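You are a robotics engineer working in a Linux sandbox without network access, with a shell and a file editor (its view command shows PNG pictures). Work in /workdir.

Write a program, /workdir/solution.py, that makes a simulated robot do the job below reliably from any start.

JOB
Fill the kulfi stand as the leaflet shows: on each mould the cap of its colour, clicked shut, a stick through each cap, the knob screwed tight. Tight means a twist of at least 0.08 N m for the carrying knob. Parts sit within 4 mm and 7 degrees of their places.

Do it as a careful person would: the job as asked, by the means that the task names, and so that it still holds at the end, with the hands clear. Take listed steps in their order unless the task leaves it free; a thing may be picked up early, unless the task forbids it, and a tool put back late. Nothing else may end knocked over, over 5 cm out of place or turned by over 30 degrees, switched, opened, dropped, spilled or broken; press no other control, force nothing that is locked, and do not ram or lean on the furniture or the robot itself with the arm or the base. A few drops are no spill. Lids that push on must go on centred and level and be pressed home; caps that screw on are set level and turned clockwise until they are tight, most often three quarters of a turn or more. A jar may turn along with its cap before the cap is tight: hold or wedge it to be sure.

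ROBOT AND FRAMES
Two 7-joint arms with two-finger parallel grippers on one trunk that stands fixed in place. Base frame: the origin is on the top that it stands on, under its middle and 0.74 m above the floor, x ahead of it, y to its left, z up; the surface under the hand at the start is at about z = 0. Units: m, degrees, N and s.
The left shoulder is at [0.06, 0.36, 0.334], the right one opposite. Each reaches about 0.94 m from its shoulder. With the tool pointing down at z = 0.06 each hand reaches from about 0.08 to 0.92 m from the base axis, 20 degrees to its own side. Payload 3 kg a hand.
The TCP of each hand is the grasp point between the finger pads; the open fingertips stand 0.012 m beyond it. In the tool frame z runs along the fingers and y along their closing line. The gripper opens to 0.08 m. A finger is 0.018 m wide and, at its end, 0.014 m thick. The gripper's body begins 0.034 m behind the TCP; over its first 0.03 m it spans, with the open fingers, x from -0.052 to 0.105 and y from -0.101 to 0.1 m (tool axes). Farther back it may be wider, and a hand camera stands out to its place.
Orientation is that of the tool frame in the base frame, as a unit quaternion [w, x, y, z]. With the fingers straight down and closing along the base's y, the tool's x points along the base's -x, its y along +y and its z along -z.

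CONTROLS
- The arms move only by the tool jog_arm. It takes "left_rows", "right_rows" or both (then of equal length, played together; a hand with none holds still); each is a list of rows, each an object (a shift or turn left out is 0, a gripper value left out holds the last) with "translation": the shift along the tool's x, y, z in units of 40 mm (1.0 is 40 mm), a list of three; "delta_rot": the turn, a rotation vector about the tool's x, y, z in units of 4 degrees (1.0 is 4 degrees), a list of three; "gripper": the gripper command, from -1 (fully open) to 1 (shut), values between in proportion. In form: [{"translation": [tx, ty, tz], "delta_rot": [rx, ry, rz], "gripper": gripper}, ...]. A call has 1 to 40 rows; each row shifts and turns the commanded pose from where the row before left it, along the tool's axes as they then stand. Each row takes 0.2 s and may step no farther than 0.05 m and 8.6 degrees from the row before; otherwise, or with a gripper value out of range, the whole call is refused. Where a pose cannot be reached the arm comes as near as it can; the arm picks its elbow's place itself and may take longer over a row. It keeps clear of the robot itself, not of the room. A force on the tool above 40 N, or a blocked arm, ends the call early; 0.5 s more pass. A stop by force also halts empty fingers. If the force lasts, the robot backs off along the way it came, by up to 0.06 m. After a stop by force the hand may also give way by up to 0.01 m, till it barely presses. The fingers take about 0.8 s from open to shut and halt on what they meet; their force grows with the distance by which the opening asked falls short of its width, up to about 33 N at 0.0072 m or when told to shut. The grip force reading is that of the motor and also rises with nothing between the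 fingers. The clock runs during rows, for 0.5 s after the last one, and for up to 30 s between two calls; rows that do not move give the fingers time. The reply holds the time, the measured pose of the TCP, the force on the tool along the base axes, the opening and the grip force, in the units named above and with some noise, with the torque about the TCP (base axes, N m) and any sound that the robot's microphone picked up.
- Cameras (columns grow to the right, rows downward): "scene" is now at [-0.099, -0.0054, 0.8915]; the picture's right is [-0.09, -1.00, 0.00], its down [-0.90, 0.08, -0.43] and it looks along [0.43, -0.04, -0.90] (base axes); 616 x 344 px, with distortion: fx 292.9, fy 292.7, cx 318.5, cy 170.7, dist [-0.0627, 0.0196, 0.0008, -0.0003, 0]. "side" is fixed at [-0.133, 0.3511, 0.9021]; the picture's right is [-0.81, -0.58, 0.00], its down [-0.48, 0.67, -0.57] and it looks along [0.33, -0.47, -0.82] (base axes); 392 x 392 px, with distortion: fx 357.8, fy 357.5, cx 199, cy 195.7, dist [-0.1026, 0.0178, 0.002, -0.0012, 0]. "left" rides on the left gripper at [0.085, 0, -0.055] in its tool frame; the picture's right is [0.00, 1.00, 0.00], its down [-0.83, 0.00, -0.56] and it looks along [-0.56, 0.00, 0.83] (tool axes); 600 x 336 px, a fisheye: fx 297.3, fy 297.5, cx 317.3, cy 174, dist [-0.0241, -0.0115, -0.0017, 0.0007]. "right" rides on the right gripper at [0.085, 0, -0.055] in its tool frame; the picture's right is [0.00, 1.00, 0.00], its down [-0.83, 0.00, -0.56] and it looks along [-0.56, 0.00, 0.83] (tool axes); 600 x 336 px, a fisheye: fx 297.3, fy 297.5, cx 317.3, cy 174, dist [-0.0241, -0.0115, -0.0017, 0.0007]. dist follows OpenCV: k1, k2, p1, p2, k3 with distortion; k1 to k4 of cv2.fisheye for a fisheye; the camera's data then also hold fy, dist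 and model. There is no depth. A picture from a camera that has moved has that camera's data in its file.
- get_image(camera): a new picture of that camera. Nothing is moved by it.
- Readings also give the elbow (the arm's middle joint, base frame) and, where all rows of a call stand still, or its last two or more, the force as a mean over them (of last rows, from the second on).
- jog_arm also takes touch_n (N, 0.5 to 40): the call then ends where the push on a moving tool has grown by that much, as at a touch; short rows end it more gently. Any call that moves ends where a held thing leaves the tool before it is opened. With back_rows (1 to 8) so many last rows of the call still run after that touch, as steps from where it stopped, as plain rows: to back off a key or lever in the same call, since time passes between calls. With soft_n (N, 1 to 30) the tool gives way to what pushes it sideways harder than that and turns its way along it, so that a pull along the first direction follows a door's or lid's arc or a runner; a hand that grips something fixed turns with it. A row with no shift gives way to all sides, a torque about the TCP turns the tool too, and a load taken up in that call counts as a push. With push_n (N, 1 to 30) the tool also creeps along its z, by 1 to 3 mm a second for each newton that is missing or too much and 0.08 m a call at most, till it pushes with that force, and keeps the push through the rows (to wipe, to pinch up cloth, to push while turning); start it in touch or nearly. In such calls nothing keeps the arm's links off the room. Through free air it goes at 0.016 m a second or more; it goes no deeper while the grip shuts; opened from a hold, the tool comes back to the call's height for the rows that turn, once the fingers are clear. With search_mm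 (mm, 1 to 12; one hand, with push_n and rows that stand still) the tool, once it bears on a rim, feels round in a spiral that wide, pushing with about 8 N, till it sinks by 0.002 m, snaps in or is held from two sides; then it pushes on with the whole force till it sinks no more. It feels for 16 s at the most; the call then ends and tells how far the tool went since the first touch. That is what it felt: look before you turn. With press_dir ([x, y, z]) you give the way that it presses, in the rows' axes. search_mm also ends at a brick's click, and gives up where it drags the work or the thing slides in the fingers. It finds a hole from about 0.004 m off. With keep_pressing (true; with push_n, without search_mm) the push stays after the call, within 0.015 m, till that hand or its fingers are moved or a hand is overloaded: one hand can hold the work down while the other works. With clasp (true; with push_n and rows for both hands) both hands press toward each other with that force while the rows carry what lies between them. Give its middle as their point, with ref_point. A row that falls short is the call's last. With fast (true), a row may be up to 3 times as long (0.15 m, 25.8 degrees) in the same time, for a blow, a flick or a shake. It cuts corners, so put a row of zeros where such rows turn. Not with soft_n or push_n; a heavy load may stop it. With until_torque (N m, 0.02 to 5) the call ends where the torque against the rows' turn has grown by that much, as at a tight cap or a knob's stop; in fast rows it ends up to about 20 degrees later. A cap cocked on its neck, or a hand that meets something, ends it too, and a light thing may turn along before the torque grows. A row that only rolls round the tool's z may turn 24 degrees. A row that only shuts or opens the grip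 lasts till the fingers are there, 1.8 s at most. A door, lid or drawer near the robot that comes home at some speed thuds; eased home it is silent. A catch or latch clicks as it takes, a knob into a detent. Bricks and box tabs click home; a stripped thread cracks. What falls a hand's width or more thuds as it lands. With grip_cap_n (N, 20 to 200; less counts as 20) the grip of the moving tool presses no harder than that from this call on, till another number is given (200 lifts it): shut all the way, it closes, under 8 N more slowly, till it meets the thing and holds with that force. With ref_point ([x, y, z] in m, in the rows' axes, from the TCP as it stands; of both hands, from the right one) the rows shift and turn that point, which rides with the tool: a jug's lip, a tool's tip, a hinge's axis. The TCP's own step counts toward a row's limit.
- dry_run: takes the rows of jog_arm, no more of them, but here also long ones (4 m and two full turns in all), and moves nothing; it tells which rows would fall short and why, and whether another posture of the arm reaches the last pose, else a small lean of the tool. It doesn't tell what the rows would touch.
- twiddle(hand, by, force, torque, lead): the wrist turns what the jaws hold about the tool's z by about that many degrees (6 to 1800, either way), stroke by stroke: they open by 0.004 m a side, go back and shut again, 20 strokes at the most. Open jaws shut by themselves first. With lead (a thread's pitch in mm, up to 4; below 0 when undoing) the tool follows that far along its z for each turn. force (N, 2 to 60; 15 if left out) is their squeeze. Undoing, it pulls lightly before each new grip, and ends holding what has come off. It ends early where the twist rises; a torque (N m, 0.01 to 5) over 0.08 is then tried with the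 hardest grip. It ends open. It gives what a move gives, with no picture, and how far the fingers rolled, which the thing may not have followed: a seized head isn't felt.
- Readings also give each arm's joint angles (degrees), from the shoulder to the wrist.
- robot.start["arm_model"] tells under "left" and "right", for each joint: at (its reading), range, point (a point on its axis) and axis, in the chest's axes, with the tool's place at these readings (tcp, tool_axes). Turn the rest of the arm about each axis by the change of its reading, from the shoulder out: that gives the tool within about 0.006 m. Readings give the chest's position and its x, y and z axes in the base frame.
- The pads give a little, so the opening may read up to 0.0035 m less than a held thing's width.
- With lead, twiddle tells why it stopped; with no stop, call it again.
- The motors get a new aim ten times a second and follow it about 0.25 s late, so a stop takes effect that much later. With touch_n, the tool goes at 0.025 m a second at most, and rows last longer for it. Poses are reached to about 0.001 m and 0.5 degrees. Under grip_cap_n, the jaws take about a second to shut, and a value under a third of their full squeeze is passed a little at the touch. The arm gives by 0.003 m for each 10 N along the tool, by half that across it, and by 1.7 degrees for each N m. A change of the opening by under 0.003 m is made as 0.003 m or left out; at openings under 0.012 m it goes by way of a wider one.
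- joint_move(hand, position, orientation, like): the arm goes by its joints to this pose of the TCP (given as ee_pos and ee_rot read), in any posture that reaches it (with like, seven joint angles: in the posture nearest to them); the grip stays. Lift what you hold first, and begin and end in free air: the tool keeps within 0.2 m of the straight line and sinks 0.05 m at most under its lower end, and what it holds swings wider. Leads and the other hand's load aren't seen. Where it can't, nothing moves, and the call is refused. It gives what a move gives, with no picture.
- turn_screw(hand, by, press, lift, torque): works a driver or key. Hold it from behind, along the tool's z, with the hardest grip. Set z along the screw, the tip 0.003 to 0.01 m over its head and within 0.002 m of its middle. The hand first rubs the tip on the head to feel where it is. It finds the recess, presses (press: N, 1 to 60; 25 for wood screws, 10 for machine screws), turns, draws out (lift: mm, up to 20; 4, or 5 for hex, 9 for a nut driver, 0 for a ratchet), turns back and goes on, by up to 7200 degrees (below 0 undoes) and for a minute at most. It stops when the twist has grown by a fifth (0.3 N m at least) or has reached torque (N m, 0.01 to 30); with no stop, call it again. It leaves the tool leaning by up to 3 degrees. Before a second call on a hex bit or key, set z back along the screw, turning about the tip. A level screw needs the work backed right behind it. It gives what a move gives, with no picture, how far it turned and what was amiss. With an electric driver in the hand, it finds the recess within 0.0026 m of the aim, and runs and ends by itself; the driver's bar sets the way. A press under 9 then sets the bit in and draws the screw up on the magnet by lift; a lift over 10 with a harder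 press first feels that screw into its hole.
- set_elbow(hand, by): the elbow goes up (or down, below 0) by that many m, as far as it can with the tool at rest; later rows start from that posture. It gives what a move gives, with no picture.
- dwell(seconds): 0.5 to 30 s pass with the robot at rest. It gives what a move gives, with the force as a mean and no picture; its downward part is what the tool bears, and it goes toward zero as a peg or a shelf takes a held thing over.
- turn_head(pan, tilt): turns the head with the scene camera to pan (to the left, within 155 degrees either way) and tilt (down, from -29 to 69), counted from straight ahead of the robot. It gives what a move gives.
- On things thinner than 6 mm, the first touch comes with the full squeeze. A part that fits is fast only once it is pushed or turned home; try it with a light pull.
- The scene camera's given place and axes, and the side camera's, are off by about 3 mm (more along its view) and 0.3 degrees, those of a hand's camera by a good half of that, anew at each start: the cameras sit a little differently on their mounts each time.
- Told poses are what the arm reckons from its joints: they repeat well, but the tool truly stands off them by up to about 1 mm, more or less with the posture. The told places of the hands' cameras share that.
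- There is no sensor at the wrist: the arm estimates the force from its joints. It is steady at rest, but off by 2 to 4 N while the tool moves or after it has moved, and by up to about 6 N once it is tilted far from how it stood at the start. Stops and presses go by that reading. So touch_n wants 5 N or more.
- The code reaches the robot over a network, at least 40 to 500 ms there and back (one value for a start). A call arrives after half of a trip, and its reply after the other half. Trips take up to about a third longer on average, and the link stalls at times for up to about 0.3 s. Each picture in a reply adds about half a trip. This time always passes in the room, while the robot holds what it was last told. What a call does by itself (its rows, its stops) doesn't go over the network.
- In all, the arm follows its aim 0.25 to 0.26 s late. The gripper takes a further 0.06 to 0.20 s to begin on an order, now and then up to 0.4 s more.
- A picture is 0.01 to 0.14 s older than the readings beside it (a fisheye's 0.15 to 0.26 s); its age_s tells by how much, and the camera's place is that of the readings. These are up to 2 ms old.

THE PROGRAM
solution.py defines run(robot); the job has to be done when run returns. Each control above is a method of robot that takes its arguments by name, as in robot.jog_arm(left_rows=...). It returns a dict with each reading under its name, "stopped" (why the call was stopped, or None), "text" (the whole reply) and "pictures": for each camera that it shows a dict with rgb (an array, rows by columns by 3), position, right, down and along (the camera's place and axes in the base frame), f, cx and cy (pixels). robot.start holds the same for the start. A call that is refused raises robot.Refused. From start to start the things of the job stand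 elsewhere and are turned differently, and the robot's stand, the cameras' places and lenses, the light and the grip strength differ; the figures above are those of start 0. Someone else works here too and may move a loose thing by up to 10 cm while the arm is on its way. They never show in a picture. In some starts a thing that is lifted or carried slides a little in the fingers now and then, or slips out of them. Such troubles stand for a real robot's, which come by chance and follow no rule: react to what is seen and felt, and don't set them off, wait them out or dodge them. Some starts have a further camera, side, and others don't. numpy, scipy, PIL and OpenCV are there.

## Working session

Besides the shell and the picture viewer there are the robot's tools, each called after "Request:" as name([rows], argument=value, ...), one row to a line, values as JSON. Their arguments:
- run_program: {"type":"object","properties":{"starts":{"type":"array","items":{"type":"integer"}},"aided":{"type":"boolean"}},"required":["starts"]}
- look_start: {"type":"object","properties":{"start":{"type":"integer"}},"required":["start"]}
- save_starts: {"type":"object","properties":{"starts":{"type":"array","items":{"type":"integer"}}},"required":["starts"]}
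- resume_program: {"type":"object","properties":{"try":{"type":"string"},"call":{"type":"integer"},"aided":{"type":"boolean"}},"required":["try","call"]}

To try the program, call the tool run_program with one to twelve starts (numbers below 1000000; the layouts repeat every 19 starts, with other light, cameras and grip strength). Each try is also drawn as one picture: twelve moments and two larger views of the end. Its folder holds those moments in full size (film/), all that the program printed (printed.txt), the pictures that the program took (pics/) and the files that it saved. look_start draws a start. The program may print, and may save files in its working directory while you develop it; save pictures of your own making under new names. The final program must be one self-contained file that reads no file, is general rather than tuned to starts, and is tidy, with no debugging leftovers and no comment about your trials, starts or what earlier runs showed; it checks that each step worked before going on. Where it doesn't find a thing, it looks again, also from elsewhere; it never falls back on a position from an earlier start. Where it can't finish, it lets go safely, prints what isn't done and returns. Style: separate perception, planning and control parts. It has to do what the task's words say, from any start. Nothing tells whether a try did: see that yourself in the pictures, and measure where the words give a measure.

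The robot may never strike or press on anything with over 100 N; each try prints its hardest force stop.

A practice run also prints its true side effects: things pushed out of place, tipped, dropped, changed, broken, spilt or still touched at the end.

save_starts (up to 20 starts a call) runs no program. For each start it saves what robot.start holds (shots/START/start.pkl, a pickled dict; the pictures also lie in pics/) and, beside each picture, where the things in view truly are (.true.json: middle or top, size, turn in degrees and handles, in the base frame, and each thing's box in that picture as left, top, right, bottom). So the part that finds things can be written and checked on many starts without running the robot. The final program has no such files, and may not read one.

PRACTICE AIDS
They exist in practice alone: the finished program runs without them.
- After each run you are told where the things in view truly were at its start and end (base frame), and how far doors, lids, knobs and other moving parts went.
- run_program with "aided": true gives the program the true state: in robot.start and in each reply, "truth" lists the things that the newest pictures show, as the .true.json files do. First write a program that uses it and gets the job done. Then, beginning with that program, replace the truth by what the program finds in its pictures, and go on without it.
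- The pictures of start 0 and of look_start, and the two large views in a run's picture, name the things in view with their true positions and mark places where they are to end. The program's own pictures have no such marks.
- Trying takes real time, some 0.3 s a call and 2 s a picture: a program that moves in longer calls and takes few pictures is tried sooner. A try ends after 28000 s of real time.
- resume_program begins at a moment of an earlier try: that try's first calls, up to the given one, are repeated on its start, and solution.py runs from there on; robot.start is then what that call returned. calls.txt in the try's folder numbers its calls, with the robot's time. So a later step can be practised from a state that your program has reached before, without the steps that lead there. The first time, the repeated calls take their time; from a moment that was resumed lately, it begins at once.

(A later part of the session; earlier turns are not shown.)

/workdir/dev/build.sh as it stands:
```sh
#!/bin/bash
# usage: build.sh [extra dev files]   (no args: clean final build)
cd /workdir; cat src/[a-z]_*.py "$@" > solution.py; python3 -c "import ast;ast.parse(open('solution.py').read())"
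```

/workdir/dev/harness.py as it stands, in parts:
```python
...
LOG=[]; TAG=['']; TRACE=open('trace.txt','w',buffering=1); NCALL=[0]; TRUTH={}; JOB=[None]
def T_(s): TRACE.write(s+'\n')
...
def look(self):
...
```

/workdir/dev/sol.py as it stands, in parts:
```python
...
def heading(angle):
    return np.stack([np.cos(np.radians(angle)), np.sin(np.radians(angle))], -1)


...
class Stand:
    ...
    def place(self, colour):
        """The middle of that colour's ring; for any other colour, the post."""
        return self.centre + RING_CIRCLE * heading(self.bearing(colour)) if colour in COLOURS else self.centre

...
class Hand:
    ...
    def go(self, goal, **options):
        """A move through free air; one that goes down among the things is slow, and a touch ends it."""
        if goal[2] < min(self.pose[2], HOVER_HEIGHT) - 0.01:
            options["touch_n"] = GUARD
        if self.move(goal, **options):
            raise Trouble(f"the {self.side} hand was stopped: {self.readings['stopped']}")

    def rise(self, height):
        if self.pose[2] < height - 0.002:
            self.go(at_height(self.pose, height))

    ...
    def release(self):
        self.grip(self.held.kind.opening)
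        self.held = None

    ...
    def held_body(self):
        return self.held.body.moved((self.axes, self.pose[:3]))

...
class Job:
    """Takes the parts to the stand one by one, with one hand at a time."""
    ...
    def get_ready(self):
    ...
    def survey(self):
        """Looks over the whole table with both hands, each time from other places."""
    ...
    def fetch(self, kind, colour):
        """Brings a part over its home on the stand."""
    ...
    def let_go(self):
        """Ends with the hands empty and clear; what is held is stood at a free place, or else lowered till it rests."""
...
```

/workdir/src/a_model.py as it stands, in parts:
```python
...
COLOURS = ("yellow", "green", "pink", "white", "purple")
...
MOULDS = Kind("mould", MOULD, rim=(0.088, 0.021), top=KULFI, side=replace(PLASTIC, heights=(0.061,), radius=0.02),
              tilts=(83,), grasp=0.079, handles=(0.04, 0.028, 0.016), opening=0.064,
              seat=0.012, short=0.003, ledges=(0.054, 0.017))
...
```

```bash
cd /workdir; cat dev/e13.py dev/cfg.py; cat dev/vt.py; cat dev/pic.py; cat dev/ed.py; sed -n '1,134p' src/d_planning.py | sed -n '1,128p'
```

```text
_do=Job.do
def drop(job,rng,kind,colour,low):
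    TAG[0]='drop-'+colour+'-'+kind.name; T_('== '+TAG[0]); job.step=None
    try:
        cands=[q for q in job.scene.candidates(kind,colour) if q.standing]
        if not cands: return
        part=cands[rng.integers(len(cands))]
        plan=job.plan_for(part,aim_at_home(kind,colour,job.scene))
        if not plan: return
        job.grasp(part,plan); h=job.hand; p=h.pose
        if low:
            h.go(lifted(p,0.045)); p=h.pose; p[4]+=rng.uniform(25,40); p[3]+=rng.uniform(-20,20)
            if kind is KNOBS: p[2]-=0.03
        else:
            h.leave(carry_height(kind)); p=h.pose; p[:2]+=rng.uniform(0.1,0.5)*(job.scene.stand.place(colour)-p[:2])
        try: h.go(p)
        except Trouble: pass
        T_(f'DROP {TAG[0]} from {h.pose.round(3)}')
        h.release(); h.way_out=[]; h.rise(0.3)
    except Trouble as t:
        with suppress(Trouble): job.let_go()
def do(job):
    global KINDS
    job.get_ready(); job.survey()
    rng=np.random.default_rng(int(abs(job.scene.stand.centre[1])*1e4+job.hands['left'].mount[0]*1e7))
    cs=list(rng.permutation(COLOURS))
    for i,(kind,low) in enumerate(DROPS): drop(job,rng,kind,'black' if kind is KNOBS else cs[i%5],low)
    TAG[0]='fallen'; job.survey()
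    if ONLY:
        for kind in ONLY:
            for colour in 3*[c for k,c in STEPS if k is kind and job.scene.lacks(k,c)][:1 if kind is STICKS else 5]:
                if kind is STICKS: job.scene.loose.sort(key=lambda q:not q.fallen)
                if (kind,colour) in job.faults: job.attempt(kind,colour)
        job.faults={}
    else:
        job.get_ready=lambda:0; sv=job.survey; job.survey=lambda:setattr(job,'survey',sv); _do(job)
if DROPS: Job.do=do

import os
START=int(os.getcwd().split('start')[-1])
DROPS={100:[(KNOBS,1)],101:[(KNOBS,1),(CAPS,1)],102:[(KNOBS,1)],103:[(KNOBS,1),(CAPS,1)],105:[(KNOBS,0)],106:[(CAPS,0),(KNOBS,1)],108:[(MOULDS,1),(KNOBS,0)],109:[(CAPS,0),(KNOBS,0)]}.get(START,[]); ONLY=None
import sys,pickle,glob,json,time
import numpy as np
np.set_printoptions(precision=4,suppress=True,linewidth=200)
src=''.join(open(f).read() for f in sorted(glob.glob('/workdir/src/[a-z]_*.py')))
open('/workdir/dev/sol.py','w').write(src)
sys.path.insert(0,'/workdir/dev')
from sol import *
import sol
def tile(ims,out='/workdir/dev/a.png',cols=4):
    H=max(i.shape[0] for i in ims); W=max(i.shape[1] for i in ims)
    ims=[np.pad(i,((0,H-i.shape[0]),(0,W-i.shape[1]),(0,0))) for i in ims]
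    while len(ims)%cols: ims.append(ims[0]*0)
    cv2.imwrite(out,np.vstack([np.hstack(ims[j:j+cols]) for j in range(0,len(ims),cols)])[...,::-1])
def draw(v,pts,size=450,label='',full=False,pad=8,gamma=0.75):
    if not isinstance(pts,list): pts=[pts]
    uv=[v.project(p) for p in pts if len(p)]; H,W=v.rgb.shape[:2]
    if full or not uv: lo,hi=np.array([0,0]),np.array([W,H])
    else:
        a=np.vstack(uv); lo=np.clip(a.min(0)-pad,0,[W-8,H-8]).astype(int); hi=np.clip(a.max(0)+pad,lo+8,[W,H]).astype(int)
    z=size/max(hi-lo); im=(255*(v.rgb[lo[1]:hi[1],lo[0]:hi[0]]/255)**gamma).astype(np.uint8); im=cv2.resize(im,None,fx=z,fy=z,interpolation=cv2.INTER_CUBIC)
    for u,c in zip(uv,[(255,0,0),(0,255,255),(255,0,255),(0,255,0),(255,128,0)]*20):
        for q in (u-lo+0.5)*z-0.5: cv2.circle(im,(int(round(q[0])),int(round(q[1]))),1,c,-1)
    im=np.ascontiguousarray(im[::-1,::-1]); cv2.putText(im,label,(3,14),0,0.45,(255,255,0),1); return im
def logview(p,mount=CAMERA_MOUNT):
    h=p['cam']; return View(p,p['read'][h+'_ee_pos'],p['read'][h+'_gripper_width'],mount)
def startview(S,h,mount=CAMERA_MOUNT): return View(S['pictures'][h],S[h+'_ee_pos'],0.08,mount)
KIND={k.name:k for k in (MOULDS,CAPS,KNOBS,STICKS)}
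def logscene(p):
    s=p['scene']; sc=Scene(); sc.stand=Stand(*s['stand']) if s['stand'] else None
    sc.loose=[Part(KIND[k],c,Body(KIND[k].shape,f,a)) for k,c,f,a in s['loose']]; sc.fitted=[(KIND[k],c) for k,c in s['fitted']]
    return sc
def logheld(p,v):
    h=p['scene']['held']
    return [] if not h else [Body(KIND[h[0]].shape,h[2],h[3]).moved((v.tool,v.tcp))]
def plot(curves,label='',lo=-1,hi=1,size=(400,200),marks=()):
    im=np.full((size[1],size[0],3),255,np.uint8); Y=lambda y:(hi-np.clip(y,lo,hi))/(hi-lo)*(size[1]-1)
    cv2.line(im,(0,int(Y(0))),(size[0],int(Y(0))),(200,200,200)); cv2.rectangle(im,(0,0),(size[0]-1,size[1]-1),(150,150,150))
    for c,col in zip(curves,[(255,0,0),(200,170,0),(0,0,0),(0,0,255),(0,160,0)]):
        cv2.polylines(im,[np.c_[np.linspace(0,size[0]-1,len(c)),Y(c)].astype(np.int32)],False,col)
    for m in marks: x=int(m/len(curves[0])*size[0]); cv2.line(im,(x,0),(x,size[1]),(0,200,0))
    cv2.putText(im,label,(3,12),0,0.4,(0,0,160),1); return im
from vt import *
# usage: pic.py run:index ... ; draws the scene as believed
ims=[]
K={'mould':MOULD,'cap':CAP,'knob':KNOB,'stick':STICK}
for a in sys.argv[1:]:
    run,i=a.split(':'); L=pickle.load(open(f'runs/{run}/log.pkl','rb')); p=L[int(i)]; v=logview(p,p['mount']); sc=p['scene']; pts=[]
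    for k,c,f,ax in sc['loose']: pts.append(Body(K[k],f,ax).contour(v.eye,0.006)[0])
    pts=[np.vstack(pts)] if pts else []
    if sc['stand']: pts.append(np.vstack([b.contour(v.eye,0.008)[0] for b in Stand(*sc['stand']).bodies()]))
    ims.append(draw(v,pts,780,a+' '+p['tag'],full=True))
tile(ims,cols=2)
def edit(p,*pairs):
    s=open(p).read()
    for a,b in pairs:
        assert s.count(a)==1,(p,s.count(a),a[:70])
        s=s.replace(a,b)
    open(p,'w').write(s)
def between(p,a,b,new):
    s=open(p).read(); i=s.index(a); j=s.index(b,i) if b else len(s)
    open(p,'w').write(s[:i]+new+s[j:])


# ======================================================================================
# Planning: tool poses, the arms' kinematics, clearances, and the choice of a way
# ======================================================================================
# A pose is [x, y, z, yaw, pitch]: at yaw 0 and pitch 0 the fingers point down and the hand's camera is on
# the robot's side; pitch tips the fingers towards the camera's side.

TRAVEL_HEIGHT = 0.31  # of the TCP, where a hand begins and ends a move by the joints
HOVER_HEIGHT = 0.22   # of the TCP, where an empty hand is clear of all things
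CARRY_HEIGHT = 0.185  # of a carried part's foot
WELL_OVER = 0.085     # how far over its grasp a hand hovers at the least
CLOSE_OVER = 0.04     # how far over its grasp a hand halts for a close look
PITCHES = (0.0, -14.0, 14.0, -20.0, -26.0, 26.0, -38.0, 38.0)  # at which a hand may take a part
OFFER_PITCHES = (0.0, -14.0, 14.0, -24.0, -32.0)               # the same, for a part that it is to offer
STEEPEST = 51.0       # of the pitch at which a hand is planned to set a part down
MEETING = np.array([0.36, 0.0, 0.33])  # where one hand offers a part to the other
LIMIT_MARGIN = 4.0    # what a plan keeps from the joints' limits, as the true way differs a little
STRETCHED_ELBOW = 33.0
WIDEST_SWING = 120.0
FARTHEST_BACK = -64.0  # of the shoulder, on a way from one posture to another
BERTH = 0.018
PARKED = np.array([0.0, -25.0, -70.0, 118.0, 0.0, 85.0, -45.0])
NEAREST_LEAFLET = np.array([0.49, 0.0])  # the room is taken to be this tight until the leaflet has been seen
BASE_PLATE = np.array([0.123, 0.14, 0.08])  # how far the hand's corners keep from either arm's foot
HEAD_POLE = (np.array([0.04, 0.0, 0.0]), np.array([-0.1, 0.0, 0.9]), 0.07)


def turns_about(axis, angles):
    cross = np.cross(np.eye(3), axis)
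    angles = np.radians(angles)[..., None, None]
    return np.eye(3) + np.sin(angles) * cross + (1 - np.cos(angles)) * (cross @ cross)


def tool_axes(poses):
    return turns_about(UP, poses[..., 3]) @ np.diag([-1.0, 1.0, -1.0]) @ turns_about([0, 1.0, 0], poses[..., 4])


def pose_of(position, axes):
    return np.r_[position, np.degrees([np.arctan2(-axes[0, 1], axes[1, 1]), np.arctan2(axes[2, 0], -axes[2, 2])])]


def wrap(angle):
    return (angle + 180.0) % 360.0 - 180.0


def at_height(poses, height):
    raised = np.array(poses, float)
    raised[..., 2] = height
    return raised


def lifted(poses, by):
    return at_height(poses, np.asarray(poses)[..., 2] + by)


def backed_off(poses):
    return poses - np.concatenate([0.07 * tool_axes(poses)[..., 2], 0 * poses[..., 3:]], -1)


def way_up(poses, sidestep, height):
    """The corners of the way from a grasp up to the height: straight, or with a step aside close over the grasp."""
    height = np.maximum(height, poses[..., 2] + WELL_OVER)
    if not sidestep.any():
        return [at_height(poses, height)]
    aside = lifted(poses, CLOSE_OVER) + np.r_[sidestep, 0, 0, 0]
    return [lifted(poses, CLOSE_OVER), aside, at_height(aside, height)]


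def distance_to_segment(points, start, end):
    span = end - start
    share = np.clip(((points - start) * span).sum(-1) / (span ** 2).sum(-1), 0, 1)
    return np.linalg.norm(points - start - share[..., None] * span, axis=-1)


def hand_underside(opening):
    """Points on the faces of fingers, gripper body, camera and wrist that can be its lowest, in the tool's axes."""
    def patch(x0, x1, y0, y1, z0, z1):
        x, y = np.meshgrid(np.linspace(x0, x1, 2 + int((x1 - x0) / 0.009)),
                           np.linspace(y0, y1, 2 + int((y1 - y0) / 0.009)))
        return np.stack([x, y, z0 + (z1 - z0) * (y - y0) / (y1 - y0)], -1).reshape(-1, 3)

    pad = opening / 2
    finger = np.vstack([patch(-0.009, 0.009, pad, pad + 0.014, 0.012, 0.012),
                        patch(-0.01, 0.01, pad + 0.014, pad + 0.034, -0.002, -0.022)])
    wrist = [np.r_[0.046 * heading(angle), z] for angle in range(135, 226, 15) for z in (-0.09, -0.11, -0.13, -0.15)]
    return np.vstack([finger, finger * [1, -1, 1], wrist, patch(-0.031, 0.031, -0.101, 0.101, -0.034, -0.034),
                      patch(-0.052, -0.036, -0.03, 0.03, -0.034, -0.034),
                      patch(0.04, 0.105, -0.035, 0.035, -0.034, -0.034)])


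class Space:
    """What stands in the arms' way: the room, and the things of the job as upright columns (x, y, radius, top)."""

    def __init__(self, bodies=(), trays=(), leaflet=None):
        self.trays = trays
        self.columns = [column for body in bodies for column in body.columns()]
        self.origin, self.doubt = (NEAREST_LEAFLET, 0.14) if leaflet is None else (leaflet, 0.04)

    def room_gap(self, points):
        """How far points are from the table, the leaning leaflet, and the wall with its rack and its door frame."""
        x, y, z = np.moveaxis(points - [*self.origin, 0.0], -1, 0)
        leaflet = np.maximum((0.55 * z - x) * 0.87, z - 0.27)
        rack = np.maximum.reduce([-0.15 - x, 0.615 - self.doubt - y, 0.28 - z])
        door_frame = np.maximum(0.05 - x, 0.69 - self.doubt + y)
        return np.minimum.reduce([z, leaflet, 0.17 - x, rack, door_frame])

    def column_gap(self, points):
        gap = np.full(points.shape[:-1], 1.0)
        lowest = points[..., 2].min(initial=1.0)
        for x, y, radius, top in self.columns:
            if top > lowest - 0.12:
                beside = np.hypot(points[..., 0] - x, points[..., 1] - y) - radius
                gap = np.minimum(gap, np.maximum(beside, points[..., 2] - top))
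        return gap

    def hand_gap(self, poses, opening):
        """How much room the hand has at each pose, and on its way straight down to it."""
        underside = hand_underside(opening)
        points = poses[:, None, :3] + underside @ tool_axes(poses).transpose(0, 2, 1)
        floor = points[..., 2] - floor_at(points, self.trays) + np.where(underside[:, 2] > -0.03, 0.014, 0.004)
        rims = [np.maximum(np.abs(tray.beyond_rim(points)) - 0.004, points[..., 2] - TRAY_RIM) for tray in self.trays]
        return np.minimum.reduce([self.column_gap(points), self.room_gap(points + 0.01 * UP), floor, *rims]).min(1)


class Arm:
    """One arm's kinematics, for many postures (joint angles) at once."""
```

```bash
cd /workdir; python3 dev/pic.py 038_start117:45 038_start117:39; ls -la dev/a.png
```

```text
-rw-r--r-- 1 agent agent 965577 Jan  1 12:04 dev/a.png
```

View /workdir/dev/a.png

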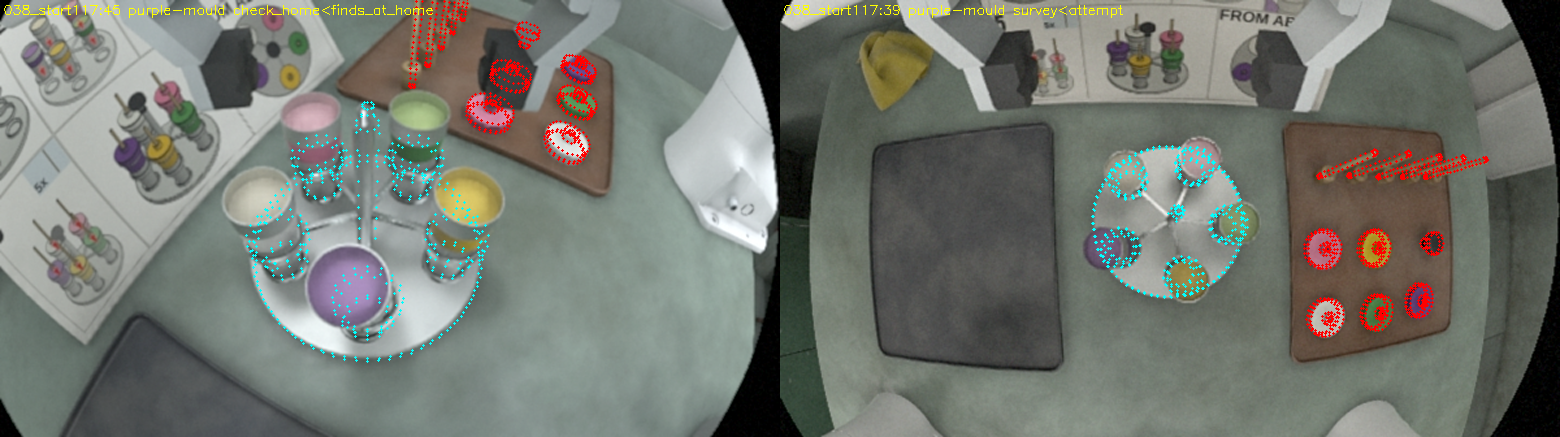

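```bash
cd /workdir; sed -n '1,277p' src/b_vision.py | grep -n "class Body" -A 75 | cut -d- -f2- | head -90; grep -n "def fit_bodies" -A 32 src/b_vision.py | cut -d- -f2-
```

```text
12:class Body:
    """A shape at a place: its foot and the direction of its axis."""
    shape: Shape
    foot: np.ndarray
    axis: np.ndarray

    def at(self, height):
        return self.foot + height * self.axis

    @property
    def middle(self):
        return self.at(self.shape.height / 2)

    @property
    def tilt(self):
        return np.degrees(np.arccos(np.clip(self.axis[2], -1, 1)))

    @property
    def bearing(self):
        """The direction in which it leans or lies; 0 where it stands on either end."""
        return np.degrees(np.arctan2(self.axis[1], self.axis[0])) * (FALLEN < self.tilt < UPSIDE_DOWN)

    def columns(self):
        """Upright columns (x, y, radius, top) that together cover it."""
        sin, radius = np.hypot(*self.axis[:2]), self.shape.radius
        ends = self.at(np.linspace(0, self.shape.height, 2 + int(self.shape.height * sin / 0.012))[:, None])
        return [(*(first + last)[:2] / 2, radius + np.linalg.norm((last - first)[:2]) / 2,
                 max(first[2], last[2]) + radius * sin) for first, last in zip(ends, ends[1:])]

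    def ring(self, height, radius):
        """Points on a circle round the axis."""
        side = unit(np.cross(self.axis, np.eye(3)[np.abs(self.axis).argmin()]))
        return self.at(height) + radius * heading(np.arange(0, 360, 22.5)) @ [side, np.cross(self.axis, side)]

    def moved(self, motion):
        rot, shift = motion
        return Body(self.shape, rot @ self.foot + shift, rot @ self.axis)

    def contains(self, points, skin=0.0004):
        """Whether the points lie inside the solid by more than the skin."""
        rel = points - self.foot
        height = rel @ self.axis
        radius = np.sqrt(np.maximum((rel ** 2).sum(-1) - height ** 2, 0.0))
        heights, radii = zip(*self.shape.outline)
        hollow = (height > self.shape.bore[0]) & (radius < self.shape.bore[1] + skin)
        return ((height > heights[0] + skin) & (height < heights[-1] - skin)
                & (radius < np.interp(height, heights, radii) - skin) & ~hollow)

    def contour(self, eye, spacing):
        """Points on the body's edges as seen from the eye, and the edges' directions there."""
        rel = eye - self.foot
        eye_height = rel @ self.axis
        sideways = rel - eye_height * self.axis
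        front = unit(sideways + 1e-9)
        side = np.cross(self.axis, front)
        points, tangents = [], []
        for height, radius in self.shape.circles:
            count = int(np.clip(2 * np.pi * radius / spacing, 10, 120))
            angle = np.linspace(0, 2 * np.pi, count, endpoint=False)[:, None]
            points.append(self.at(height) + radius * (np.cos(angle) * front + np.sin(angle) * side))
            tangents.append(np.cos(angle) * side - np.sin(angle) * front)
        for i in self.shape.flanks:
            (low, low_radius), (high, high_radius) = self.shape.outline[i:i + 2]
            slope = (high_radius - low_radius) / (high - low)
            cos = (low_radius + slope * (eye_height - low)) / max(np.linalg.norm(sideways), 1e-6)
            if abs(cos) >= 1:
                continue
            for sin in (-np.sqrt(1 - cos ** 2), np.sqrt(1 - cos ** 2)):
                out = cos * front + sin * side
                start, end = self.at(low) + low_radius * out, self.at(high) + high_radius * out
                seen_length = np.linalg.norm(np.cross(end - start, unit(eye - (start + end) / 2)))
                count = max(int(seen_length / spacing), 1)
                points.append(start + (end - start) * ((np.arange(count) + 0.5) / count)[:, None])
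                tangents.append(np.tile(unit(end - start), (count, 1)))
        return np.vstack(points), np.vstack(tangents)

260:def fit_bodies(views, bodies, spread, reach, others=(), pivot=None, frame=np.eye(3)):
    """Fits bodies that move as one; gives their motion and the share of their contour that is borne out."""
    def contour(view, motion):
        return visible_contour(view, [body.moved(motion) for body in bodies], others)

    return fit_motion(views, contour, bodies[0].foot if pivot is None else pivot, frame, np.array(spread), reach)


def find_mount(view):
    """Where the camera truly sits in the tool's axes, from where the finger pads show; and the fit's support."""
    share = np.linspace(0, 1, 10)[:, None, None]
    pad = (PAD_EDGES[:, 0] + share * (PAD_EDGES[:, 1] - PAD_EDGES[:, 0])).reshape(-1, 3) + [0, view.opening / 2, 0]
    along = np.tile(unit(PAD_EDGES[:, 1] - PAD_EDGES[:, 0]), (10, 1))
    points = view.tcp + np.vstack([pad, pad * [1, -1, 1]]) @ view.tool.T
    tangents = np.vstack([along, along * [1, -1, 1]]) @ view.tool.T
    (_, shift), support = fit_motion([view], lambda _, motion: (points + motion[1], tangents), view.tcp, view.tool,
                                     np.array([0.002, 0.002, 0.002, 0, 0, 0]), 20)
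    return (view.eye - shift - view.tcp) @ view.tool, support
```

```bash
cd /workdir; cat > dev/e14.py <<'EOF'


import os
START=int(os.getcwd().split('start')[-1])
NAMES=dict(yellow='mango',green='pista',pink='rose',white='malai',purple='jamun')
def do(job):
    job.get_ready(); job.survey(); rng=np.random.default_rng(START)
    for colour in COLOURS:
        TAG[0]='drop-'+colour; T_('== '+TAG[0]); job.step=(MOULDS,colour)
        try:
            job.fetch(MOULDS,colour); h=job.hand; mode=rng.choice(['over','over','aside','low'])
            p=h.pose
            if mode=='over': p[:2]+=rng.normal(0,0.003,2)
            if mode=='aside': p[:2]+=rng.uniform(0.008,0.05)*heading(rng.uniform(0,360))
            if mode=='low': p[:2]+=rng.normal(0,0.002,2); p[2]-=rng.uniform(0.03,0.11)
            h.go(p); foot=h.held_body().foot; h.release(); h.way_out=[]; h.rise(0.24); h.look()
            t=TRUTH[NAMES[colour]+' mould']; c=np.array(t['centre']); st=job.scene.stand
            d=[np.linalg.norm(c[:2]-st.place(k)) for k in COLOURS]
            print('DROP',START,colour,mode,'off',((foot[:2]-st.place(colour))*1000).round(),'z',foot[2].round(3),'-> z',c[2],'tilt',t['tilt'],'ring',COLOURS[int(np.argmin(d))],round(min(d)*1000),'from post',round(np.linalg.norm(c[:2]-st.centre)*1000),'pic',len(LOG)-1)
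            if d[COLOURS.index(colour)]<0.004 and t['tilt']<4: job.scene.fitted.append((MOULDS,colour))
            else:
                keep=job.scene.loose; ts=job.scene.take_survey; job.scene.take_survey=lambda v:0; job.survey(); job.scene.take_survey=ts
        except Trouble as t:
            with suppress(Trouble): job.let_go()
    job.faults={}
Job.do=do
EOF
dev/build.sh dev/harness.py dev/e14.py
```

```text
(no output)
```

Request:
run_program(starts=[111,112,113,115,116,118,119,120], aided=true)

```text
start 111: the program ran to its end; ended at 292 s after 184 calls; force stops 0; side effects: ku rose was dropped, not set down; ku mango was dropped, not set down; ku malai was dropped, not set down; ku jamun was dropped, not set down; ku pista was dropped, not set down; picture: runs/039_start111/film.png
truly, at the start (base frame, m): kulfi stand middle [0.352, 0.122, 0.074], turned -4.0 degrees; mango mould middle [0.283, 0.31, 0.048], turned -90.0 degrees; bamboo stick middle [0.422, -0.08, 0.074], turned -84.0 degrees; pista mould middle [0.422, 0.471, 0.048], turned -90.0 degrees; bamboo stick middle [0.427, -0.13, 0.074], turned -84.0 degrees; rose mould middle [0.358, 0.38, 0.048], turned -90.0 degrees; bamboo stick middle [0.432, -0.179, 0.074], turned -84.0 degrees; malai mould middle [0.4, 0.322, 0.048], turned -95.0 degrees; bamboo stick middle [0.438, -0.229, 0.074], turned -84.0 degrees; jamun mould middle [0.265, 0.429, 0.048], turned -41.0 degrees; bamboo stick middle [0.443, -0.279, 0.074], turned -84.0 degrees; yellow mould cap middle [0.331, -0.17, 0.016], turned -84.0 degrees; green mould cap middle [0.242, -0.184, 0.016], turned -84.0 degrees; pink mould cap middle [0.327, -0.085, 0.016], turned -84.0 degrees; white mould cap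 middle [0.238, -0.099, 0.016], turned -84.0 degrees; purple mould cap middle [0.256, -0.268, 0.016], turned -84.0 degrees
truly, at the end (base frame, m): kulfi stand middle [0.352, 0.122, 0.074], turned -4.0 degrees; mango mould middle [0.291, 0.108, 0.06], turned -105.0 degrees; bamboo stick middle [0.422, -0.08, 0.074], turned -84.0 degrees; pista mould middle [0.347, 0.058, 0.056], turned -48.0 degrees; bamboo stick middle [0.427, -0.13, 0.074], turned -84.0 degrees; rose mould middle [0.494, 0.068, 0.017], turned -102.0 degrees; bamboo stick middle [0.433, -0.18, 0.074], turned -84.0 degrees; malai mould middle [0.393, 0.171, 0.056], turned -97.0 degrees; bamboo stick middle [0.438, -0.229, 0.074], turned -84.0 degrees; jamun mould middle [0.317, 0.175, 0.058], turned 120.0 degrees; bamboo stick middle [0.443, -0.279, 0.074], turned -84.0 degrees; yellow mould cap middle [0.331, -0.17, 0.016], turned -84.0 degrees; green mould cap middle [0.242, -0.184, 0.016], turned -84.0 degrees; pink mould cap middle [0.327, -0.085, 0.016], turned -84.0 degrees; white mould cap middle [0.238, -0.099, 0.016], turned -84.0 degrees; purple mould cap middle [0.256, -0.268, 0.016], turned -84.0 degrees
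DROP 111 yellow over off [-2. -1.] z 0.187 -> z 0.06 tilt 19 ring yellow 5 from post 60 pic 10
DROP 111 green over off [-2. -1.] z 0.185 -> z 0.056 tilt 0 ring green 2 from post 62 pic 19
DROP 111 pink aside off [41. -8.] z 0.182 -> z 0.017 tilt 83 ring pink 93 from post 155 pic 22
DROP 111 white over off [-2. -2.] z 0.184 -> z 0.056 tilt 0 ring white 3 from post 67 pic 31
DROP 111 purple over off [-2. -2.] z 0.183 -> z 0.058 tilt 6 ring purple 1 from post 64 pic 34

start 112: the program ran to its end; ended at 282 s after 205 calls; force stops 0; side effects: ku malai was dropped, not set down; ku jamun was dropped, not set down; ku pista was dropped, not set down; ku rose was dropped, not set down; ku mango was dropped, not set down; picture: runs/039_start112/film.png
truly, at the start (base frame, m): kulfi stand middle [0.352, 0.001, 0.074], turned -110.0 degrees; mango mould middle [0.3, 0.219, 0.048], turned -89.0 degrees; bamboo stick middle [0.437, -0.201, 0.074], turned -88.0 degrees; pista mould middle [0.436, 0.381, 0.048], turned -89.0 degrees; bamboo stick middle [0.439, -0.251, 0.074], turned -88.0 degrees; rose mould middle [0.373, 0.29, 0.048], turned -89.0 degrees; bamboo stick middle [0.441, -0.301, 0.074], turned -88.0 degrees; malai mould middle [0.4, 0.185, 0.048], turned -39.0 degrees; bamboo stick middle [0.443, -0.351, 0.074], turned -88.0 degrees; jamun mould middle [0.247, 0.352, 0.048], turned 179.0 degrees; bamboo stick middle [0.445, -0.401, 0.074], turned -88.0 degrees; yellow mould cap middle [0.341, -0.285, 0.016], turned -88.0 degrees; green mould cap middle [0.251, -0.294, 0.016], turned -88.0 degrees; pink mould cap middle [0.342, -0.2, 0.016], turned -88.0 degrees; white mould cap middle [0.252, -0.209, 0.016], turned -88.0 degrees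; purple mould cap middle [0.259, -0.379, 0.016], turned -88.0 degrees
truly, at the end (base frame, m): kulfi stand middle [0.352, 0.001, 0.074], turned -110.0 degrees; mango mould middle [0.291, 0.024, 0.06], turned -96.0 degrees; bamboo stick middle [0.437, -0.201, 0.074], turned -88.0 degrees; pista mould middle [0.312, -0.052, 0.06], turned -99.0 degrees; bamboo stick middle [0.439, -0.251, 0.074], turned -88.0 degrees; rose mould middle [0.387, -0.053, 0.056], turned -85.0 degrees; bamboo stick middle [0.441, -0.301, 0.074], turned -88.0 degrees; malai mould middle [0.415, 0.016, 0.06], turned -43.0 degrees; bamboo stick middle [0.443, -0.351, 0.074], turned -88.0 degrees; jamun mould middle [0.354, 0.066, 0.059], turned -85.0 degrees; bamboo stick middle [0.445, -0.401, 0.074], turned -88.0 degrees; yellow mould cap middle [0.341, -0.285, 0.016], turned -88.0 degrees; green mould cap middle [0.251, -0.294, 0.016], turned -88.0 degrees; pink mould cap middle [0.342, -0.2, 0.016], turned -88.0 degrees; white mould cap middle [0.252, -0.209, 0.016], turned -88.0 degrees; purple mould cap middle [0.259, -0.379, 0.016], turned -88.0 degrees
DROP 112 yellow over off [ 3. -3.] z 0.185 -> z 0.061 tilt 18 ring yellow 3 from post 64 pic 10
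DROP 112 green over off [ 0. -2.] z 0.184 -> z 0.06 tilt 19 ring green 2 from post 64 pic 19
DROP 112 pink over off [-3.  0.] z 0.185 -> z 0.056 tilt 0 ring pink 1 from post 65 pic 28
DROP 112 white over off [-0.  6.] z 0.186 -> z 0.06 tilt 18 ring white 4 from post 67 pic 31
DROP 112 purple over off [-3. -1.] z 0.183 -> z 0.059 tilt 8 ring purple 3 from post 66 pic 40

start 113: the program ran to its end; ended at 272 s after 186 calls; force stops 0; side effects: ku pista was dropped, not set down; ku mango was dropped, not set down; ku jamun was dropped, not set down; ku malai was dropped, not set down; ku rose was dropped, not set down; picture: runs/039_start113/film.png
truly, at the start (base frame, m): kulfi stand middle [0.403, -0.086, 0.074], turned -122.0 degrees; mango mould middle [0.303, 0.115, 0.048], turned -90.0 degrees; bamboo stick middle [0.438, -0.305, 0.074], turned -93.0 degrees; pista mould middle [0.443, 0.275, 0.048], turned -90.0 degrees; bamboo stick middle [0.436, -0.355, 0.074], turned -93.0 degrees; rose mould middle [0.378, 0.185, 0.048], turned -90.0 degrees; bamboo stick middle [0.433, -0.405, 0.074], turned -93.0 degrees; malai mould middle [0.463, 0.105, 0.048], turned -90.0 degrees; bamboo stick middle [0.43, -0.455, 0.074], turned -93.0 degrees; jamun mould middle [0.118, 0.176, 0.044], turned -17.0 degrees; bamboo stick middle [0.428, -0.504, 0.074], turned -93.0 degrees; yellow mould cap middle [0.334, -0.379, 0.016], turned -93.0 degrees; green mould cap middle [0.244, -0.379, 0.016], turned -93.0 degrees; pink mould cap middle [0.344, -0.295, 0.016], turned -93.0 degrees; white mould cap middle [0.254, -0.295, 0.016], turned -93.0 degrees; purple mould cap middle [0.245, -0.464, 0.016], turned -93.0 degrees
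truly, at the end (base frame, m): kulfi stand middle [0.403, -0.086, 0.074], turned -122.0 degrees; mango mould middle [0.349, -0.052, 0.056], turned -106.0 degrees; bamboo stick middle [0.438, -0.305, 0.074], turned -93.0 degrees; pista mould middle [0.356, -0.127, 0.06], turned -95.0 degrees; bamboo stick middle [0.436, -0.355, 0.074], turned -93.0 degrees; rose mould middle [0.425, -0.145, 0.06], turned -128.0 degrees; bamboo stick middle [0.433, -0.405, 0.074], turned -93.0 degrees; malai mould middle [0.468, -0.082, 0.058], turned -86.0 degrees; bamboo stick middle [0.43, -0.455, 0.074], turned -93.0 degrees; jamun mould middle [0.419, -0.024, 0.056], turned 84.0 degrees; bamboo stick middle [0.428, -0.504, 0.074], turned -93.0 degrees; yellow mould cap middle [0.334, -0.379, 0.016], turned -93.0 degrees; green mould cap middle [0.244, -0.379, 0.016], turned -93.0 degrees; pink mould cap middle [0.344, -0.295, 0.016], turned -93.0 degrees; white mould cap middle [0.254, -0.295, 0.016], turned -93.0 degrees; purple mould cap middle [0.245, -0.464, 0.016], turned -93.0 degrees
DROP 113 yellow over off [ 1. -1.] z 0.185 -> z 0.056 tilt 0 ring yellow 2 from post 64 pic 10
DROP 113 green over off [-6.  3.] z 0.183 -> z 0.06 tilt 12 ring green 4 from post 60 pic 13
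DROP 113 pink over off [6. 2.] z 0.185 -> z 0.06 tilt 18 ring pink 3 from post 61 pic 22
DROP 113 white low off [-1.  2.] z 0.117 -> z 0.058 tilt 5 ring white 3 from post 66 pic 31
DROP 113 purple over off [2. 1.] z 0.183 -> z 0.056 tilt 0 ring purple 2 from post 66 pic 40

start 115: the program ran to its end; ended at 334 s after 210 calls; force stops 0; side effects: ku mango was dropped, not set down; ku rose was dropped, not set down; ku jamun was dropped, not set down; ku malai was dropped, not set down; ku pista was dropped, not set down; picture: runs/039_start115/film.png
truly, at the start (base frame, m): kulfi stand middle [0.401, 0.002, 0.074], turned -172.0 degrees; mango mould middle [0.303, 0.215, 0.048], turned -90.0 degrees; bamboo stick middle [0.453, -0.205, 0.074], turned -95.0 degrees; pista mould middle [0.443, 0.375, 0.048], turned -90.0 degrees; bamboo stick middle [0.449, -0.255, 0.074], turned -95.0 degrees; rose mould middle [0.378, 0.285, 0.048], turned -90.0 degrees; bamboo stick middle [0.444, -0.305, 0.074], turned -95.0 degrees; malai mould middle [0.401, 0.177, 0.048], turned 103.0 degrees; bamboo stick middle [0.44, -0.355, 0.074], turned -95.0 degrees; jamun mould middle [0.162, 0.248, 0.044], turned -23.0 degrees; bamboo stick middle [0.435, -0.405, 0.074], turned -95.0 degrees; yellow mould cap middle [0.346, -0.276, 0.016], turned -95.0 degrees; green mould cap middle [0.256, -0.274, 0.016], turned -95.0 degrees; pink mould cap middle [0.359, -0.192, 0.016], turned -95.0 degrees; white mould cap middle [0.269, -0.189, 0.016], turned -95.0 degrees; purple mould cap middle [0.254, -0.359, 0.016], turned -95.0 degrees
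truly, at the end (base frame, m): kulfi stand middle [0.401, 0.002, 0.074], turned -172.0 degrees; mango mould middle [0.231, 0.001, 0.017], turned -91.0 degrees; bamboo stick middle [0.453, -0.205, 0.074], turned -95.0 degrees; pista mould middle [0.467, -0.103, 0.023], turned -137.0 degrees; bamboo stick middle [0.449, -0.255, 0.074], turned -95.0 degrees; rose mould middle [0.445, -0.045, 0.056], turned -91.0 degrees; bamboo stick middle [0.444, -0.305, 0.074], turned -95.0 degrees; malai mould middle [0.46, 0.031, 0.06], turned 106.0 degrees; bamboo stick middle [0.44, -0.355, 0.074], turned -95.0 degrees; jamun mould middle [0.394, 0.067, 0.06], turned 99.0 degrees; bamboo stick middle [0.436, -0.405, 0.074], turned -95.0 degrees; yellow mould cap middle [0.346, -0.276, 0.016], turned -95.0 degrees; green mould cap middle [0.256, -0.274, 0.016], turned -95.0 degrees; pink mould cap middle [0.359, -0.192, 0.016], turned -95.0 degrees; white mould cap middle [0.269, -0.189, 0.016], turned -95.0 degrees; purple mould cap middle [0.254, -0.359, 0.016], turned -95.0 degrees
DROP 115 yellow aside off [-32.  -9.] z 0.185 -> z 0.017 tilt 83 ring yellow 105 from post 167 pic 10
DROP 115 green aside off [42.  0.] z 0.186 -> z 0.023 tilt 93 ring pink 64 from post 125 pic 19
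DROP 115 pink over off [ 1. -1.] z 0.184 -> z 0.056 tilt 0 ring pink 3 from post 66 pic 28
DROP 115 white over off [-1. -3.] z 0.185 -> z 0.06 tilt 15 ring white 5 from post 68 pic 31
DROP 115 purple over off [-0. -8.] z 0.182 -> z 0.06 tilt 19 ring purple 5 from post 65 pic 40

start 116: the program ran to its end; ended at 252 s after 181 calls; force stops 0; side effects: ku malai was dropped, not set down; ku pista was dropped, not set down; ku mango was dropped, not set down; ku rose was dropped, not set down; picture: runs/039_start116/film.png
truly, at the start (base frame, m): kulfi stand middle [0.367, -0.092, 0.074], turned 163.0 degrees; mango mould middle [0.28, 0.112, 0.048], turned -86.0 degrees; bamboo stick middle [0.451, -0.293, 0.074], turned -90.0 degrees; pista mould middle [0.408, 0.282, 0.048], turned -86.0 degrees; bamboo stick middle [0.451, -0.343, 0.074], turned -90.0 degrees; rose mould middle [0.349, 0.187, 0.048], turned -86.0 degrees; bamboo stick middle [0.45, -0.393, 0.074], turned -90.0 degrees; malai mould middle [0.41, 0.126, 0.048], turned -76.0 degrees; bamboo stick middle [0.45, -0.443, 0.074], turned -90.0 degrees; jamun mould middle [0.219, 0.29, 0.048], turned -98.0 degrees; bamboo stick middle [0.45, -0.493, 0.074], turned -90.0 degrees; yellow mould cap middle [0.351, -0.373, 0.016], turned -90.0 degrees; green mould cap middle [0.261, -0.377, 0.016], turned -90.0 degrees; pink mould cap middle [0.356, -0.288, 0.016], turned -90.0 degrees; white mould cap middle [0.266, -0.292, 0.016], turned -90.0 degrees; purple mould cap middle [0.265, -0.462, 0.016], turned -90.0 degrees
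truly, at the end (base frame, m): kulfi stand middle [0.367, -0.092, 0.074], turned 163.0 degrees; mango mould middle [0.314, -0.054, 0.056], turned -101.0 degrees; bamboo stick middle [0.451, -0.293, 0.074], turned -90.0 degrees; pista mould middle [0.317, -0.13, 0.06], turned -96.0 degrees; bamboo stick middle [0.451, -0.343, 0.074], turned -90.0 degrees; rose mould middle [0.388, -0.151, 0.06], turned -79.0 degrees; bamboo stick middle [0.45, -0.393, 0.074], turned -90.0 degrees; malai mould middle [0.4, -0.091, 0.099], turned -76.0 degrees; bamboo stick middle [0.45, -0.443, 0.074], turned -90.0 degrees; jamun mould middle [0.217, 0.291, 0.048], turned -95.0 degrees; bamboo stick middle [0.45, -0.493, 0.074], turned -90.0 degrees; yellow mould cap middle [0.351, -0.373, 0.016], turned -90.0 degrees; green mould cap middle [0.261, -0.377, 0.016], turned -90.0 degrees; pink mould cap middle [0.356, -0.288, 0.016], turned -90.0 degrees; white mould cap middle [0.266, -0.292, 0.016], turned -90.0 degrees; purple mould cap middle [0.265, -0.462, 0.016], turned -90.0 degrees
DROP 116 yellow over off [1. 4.] z 0.185 -> z 0.056 tilt 0 ring yellow 2 from post 63 pic 10
DROP 116 green over off [-6. -1.] z 0.186 -> z 0.06 tilt 13 ring green 5 from post 60 pic 13
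DROP 116 pink over off [ 2. -2.] z 0.185 -> z 0.06 tilt 17 ring pink 5 from post 64 pic 22
DROP 116 white aside off [-22.   0.] z 0.186 -> z 0.099 tilt 9 ring white 27 from post 37 pic 31

start 118: the program ran to its end; ended at 337 s after 224 calls; force stops 0; side effects: ku pista was dropped, not set down; ku jamun was dropped, not set down; ku malai was dropped, not set down; ku mango was dropped, not set down; ku rose was dropped, not set down; picture: runs/039_start118/film.png
truly, at the start (base frame, m): kulfi stand middle [0.422, 0.033, 0.074], turned -87.0 degrees; mango mould middle [0.287, 0.214, 0.048], turned -91.0 degrees; bamboo stick middle [0.454, -0.173, 0.074], turned -88.0 degrees; pista mould middle [0.43, 0.371, 0.048], turned -91.0 degrees; bamboo stick middle [0.456, -0.223, 0.074], turned -88.0 degrees; rose mould middle [0.363, 0.283, 0.048], turned -91.0 degrees; bamboo stick middle [0.458, -0.273, 0.074], turned -88.0 degrees; malai mould middle [0.471, 0.219, 0.048], turned -145.0 degrees; bamboo stick middle [0.46, -0.323, 0.074], turned -88.0 degrees; jamun mould middle [0.241, 0.395, 0.048], turned 15.0 degrees; bamboo stick middle [0.462, -0.373, 0.074], turned -88.0 degrees; yellow mould cap middle [0.357, -0.257, 0.016], turned -88.0 degrees; green mould cap middle [0.268, -0.266, 0.016], turned -88.0 degrees; pink mould cap middle [0.359, -0.172, 0.016], turned -88.0 degrees; white mould cap middle [0.269, -0.181, 0.016], turned -88.0 degrees; purple mould cap middle [0.276, -0.351, 0.016], turned -88.0 degrees
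truly, at the end (base frame, m): kulfi stand middle [0.422, 0.033, 0.074], turned -87.0 degrees; mango mould middle [0.359, 0.031, 0.06], turned -119.0 degrees; bamboo stick middle [0.454, -0.173, 0.074], turned -88.0 degrees; pista mould middle [0.407, -0.031, 0.06], turned -86.0 degrees; bamboo stick middle [0.456, -0.223, 0.074], turned -88.0 degrees; rose mould middle [0.388, -0.001, 0.068], turned 8.0 degrees; bamboo stick middle [0.458, -0.273, 0.074], turned -88.0 degrees; malai mould middle [0.529, 0.019, 0.017], turned 178.0 degrees; bamboo stick middle [0.46, -0.323, 0.074], turned -88.0 degrees; jamun mould middle [0.4, 0.093, 0.06], turned 126.0 degrees; bamboo stick middle [0.462, -0.373, 0.074], turned -88.0 degrees; yellow mould cap middle [0.357, -0.257, 0.016], turned -88.0 degrees; green mould cap middle [0.268, -0.266, 0.016], turned -88.0 degrees; pink mould cap middle [0.359, -0.172, 0.016], turned -88.0 degrees; white mould cap middle [0.269, -0.181, 0.016], turned -88.0 degrees; purple mould cap middle [0.276, -0.351, 0.016], turned -88.0 degrees
DROP 118 yellow over off [ 2. -0.] z 0.186 -> z 0.06 tilt 19 ring yellow 4 from post 62 pic 10
DROP 118 green low off [-2.  1.] z 0.155 -> z 0.06 tilt 12 ring green 3 from post 64 pic 19
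DROP 118 pink aside off [-43.  16.] z 0.185 -> z 0.068 tilt 102 ring green 33 from post 46 pic 28
DROP 118 white aside off [40. 20.] z 0.183 -> z 0.017 tilt 83 ring pink 58 from post 109 pic 37
DROP 118 purple over off [0. 1.] z 0.182 -> z 0.06 tilt 16 ring purple 4 from post 64 pic 46

start 119: the program ran to its end; ended at 288 s after 176 calls; force stops 0; side effects: none; picture: runs/039_start119/film.png
truly, at the start (base frame, m): kulfi stand middle [0.423, 0.021, 0.074], turned 101.0 degrees; mango mould middle [0.299, 0.209, 0.048], turned -87.0 degrees; bamboo stick middle [0.436, -0.197, 0.074], turned -90.0 degrees; pista mould middle [0.432, 0.375, 0.048], turned -87.0 degrees; bamboo stick middle [0.436, -0.247, 0.074], turned -90.0 degrees; rose mould middle [0.371, 0.282, 0.048], turned -87.0 degrees; bamboo stick middle [0.436, -0.297, 0.074], turned -90.0 degrees; malai mould middle [0.476, 0.178, 0.048], turned -129.0 degrees; bamboo stick middle [0.436, -0.347, 0.074], turned -90.0 degrees; jamun mould middle [0.259, 0.427, 0.048], turned -124.0 degrees; bamboo stick middle [0.436, -0.397, 0.074], turned -90.0 degrees; yellow mould cap middle [0.336, -0.276, 0.016], turned -90.0 degrees; green mould cap middle [0.246, -0.281, 0.016], turned -90.0 degrees; pink mould cap middle [0.342, -0.191, 0.016], turned -90.0 degrees; white mould cap middle [0.252, -0.196, 0.016], turned -90.0 degrees; purple mould cap middle [0.251, -0.366, 0.016], turned -90.0 degrees
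truly, at the end (base frame, m): kulfi stand middle [0.423, 0.021, 0.074], turned 101.0 degrees; mango mould middle [0.365, 0.047, 0.056], turned -82.0 degrees; bamboo stick middle [0.436, -0.197, 0.074], turned -90.0 degrees; pista mould middle [0.379, -0.026, 0.056], turned -87.0 degrees; bamboo stick middle [0.436, -0.247, 0.074], turned -90.0 degrees; rose mould middle [0.453, -0.035, 0.056], turned -61.0 degrees; bamboo stick middle [0.436, -0.297, 0.074], turned -90.0 degrees; malai mould middle [0.441, 0.036, 0.072], turned 134.0 degrees; bamboo stick middle [0.436, -0.347, 0.074], turned -90.0 degrees; jamun mould middle [0.225, -0.004, 0.017], turned 118.0 degrees; bamboo stick middle [0.436, -0.397, 0.074], turned -90.0 degrees; yellow mould cap middle [0.336, -0.276, 0.016], turned -90.0 degrees; green mould cap middle [0.246, -0.281, 0.016], turned -90.0 degrees; pink mould cap middle [0.342, -0.191, 0.016], turned -90.0 degrees; white mould cap middle [0.252, -0.196, 0.016], turned -90.0 degrees; purple mould cap middle [0.251, -0.366, 0.016], turned -90.0 degrees
DROP 119 yellow over off [ 5. -2.] z 0.184 -> z 0.056 tilt 0 ring yellow 1 from post 63 pic 10
DROP 119 green low off [-0. -0.] z 0.153 -> z 0.056 tilt 0 ring green 1 from post 63 pic 13
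DROP 119 pink low off [-0.  3.] z 0.079 -> z 0.056 tilt 0 ring pink 2 from post 63 pic 16
DROP 119 white aside off [10. -9.] z 0.185 -> z 0.072 tilt 83 ring white 44 from post 25 pic 19
DROP 119 purple aside off [-29. -23.] z 0.183 -> z 0.017 tilt 83 ring yellow 149 from post 198 pic 28

start 120: the program ran to its end; ended at 280 s after 186 calls; force stops 0; side effects: none; picture: runs/039_start120/film.png
truly, at the start (base frame, m): kulfi stand middle [0.387, 0.016, 0.074], turned 117.0 degrees; mango mould middle [0.303, 0.215, 0.048], turned -90.0 degrees; bamboo stick middle [0.417, -0.196, 0.074], turned -79.0 degrees; pista mould middle [0.443, 0.375, 0.048], turned -90.0 degrees; bamboo stick middle [0.426, -0.245, 0.074], turned -79.0 degrees; rose mould middle [0.378, 0.285, 0.048], turned -90.0 degrees; bamboo stick middle [0.435, -0.294, 0.074], turned -79.0 degrees; malai mould middle [0.403, 0.185, 0.048], turned 91.0 degrees; bamboo stick middle [0.444, -0.343, 0.074], turned -79.0 degrees; jamun mould middle [0.243, 0.376, 0.048], turned -34.0 degrees; bamboo stick middle [0.453, -0.393, 0.074], turned -79.0 degrees; yellow mould cap middle [0.333, -0.293, 0.016], turned -79.0 degrees; green mould cap middle [0.245, -0.315, 0.016], turned -79.0 degrees; pink mould cap middle [0.322, -0.209, 0.016], turned -79.0 degrees; white mould cap middle [0.235, -0.23, 0.016], turned -79.0 degrees; purple mould cap middle [0.266, -0.397, 0.016], turned -79.0 degrees
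truly, at the end (base frame, m): kulfi stand middle [0.387, 0.016, 0.074], turned 117.0 degrees; mango mould middle [0.323, 0.026, 0.056], turned -99.0 degrees; bamboo stick middle [0.417, -0.196, 0.074], turned -79.0 degrees; pista mould middle [0.36, -0.041, 0.059], turned -86.0 degrees; bamboo stick middle [0.426, -0.245, 0.074], turned -79.0 degrees; rose mould middle [0.432, -0.028, 0.06], turned -88.0 degrees; bamboo stick middle [0.435, -0.294, 0.074], turned -79.0 degrees; malai mould middle [0.53, 0.003, 0.017], turned -179.0 degrees; bamboo stick middle [0.444, -0.343, 0.074], turned -79.0 degrees; jamun mould middle [0.376, 0.078, 0.056], turned 66.0 degrees; bamboo stick middle [0.453, -0.393, 0.074], turned -79.0 degrees; yellow mould cap middle [0.333, -0.293, 0.016], turned -79.0 degrees; green mould cap middle [0.245, -0.315, 0.016], turned -79.0 degrees; pink mould cap middle [0.322, -0.209, 0.016], turned -79.0 degrees; white mould cap middle [0.235, -0.23, 0.016], turned -79.0 degrees; purple mould cap middle [0.266, -0.397, 0.016], turned -79.0 degrees
DROP 120 yellow over off [ 3. -1.] z 0.185 -> z 0.056 tilt 0 ring yellow 0 from post 64 pic 10
DROP 120 green low off [-1.  4.] z 0.109 -> z 0.059 tilt 8 ring green 3 from post 64 pic 13
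DROP 120 pink over off [ 4. -3.] z 0.184 -> z 0.06 tilt 9 ring pink 1 from post 64 pic 22
DROP 120 white aside off [33.  8.] z 0.183 -> z 0.017 tilt 83 ring white 91 from post 139 pic 31
DROP 120 purple low off [-1. -3.] z 0.108 -> z 0.056 tilt 0 ring purple 1 from post 63 pic 40
```

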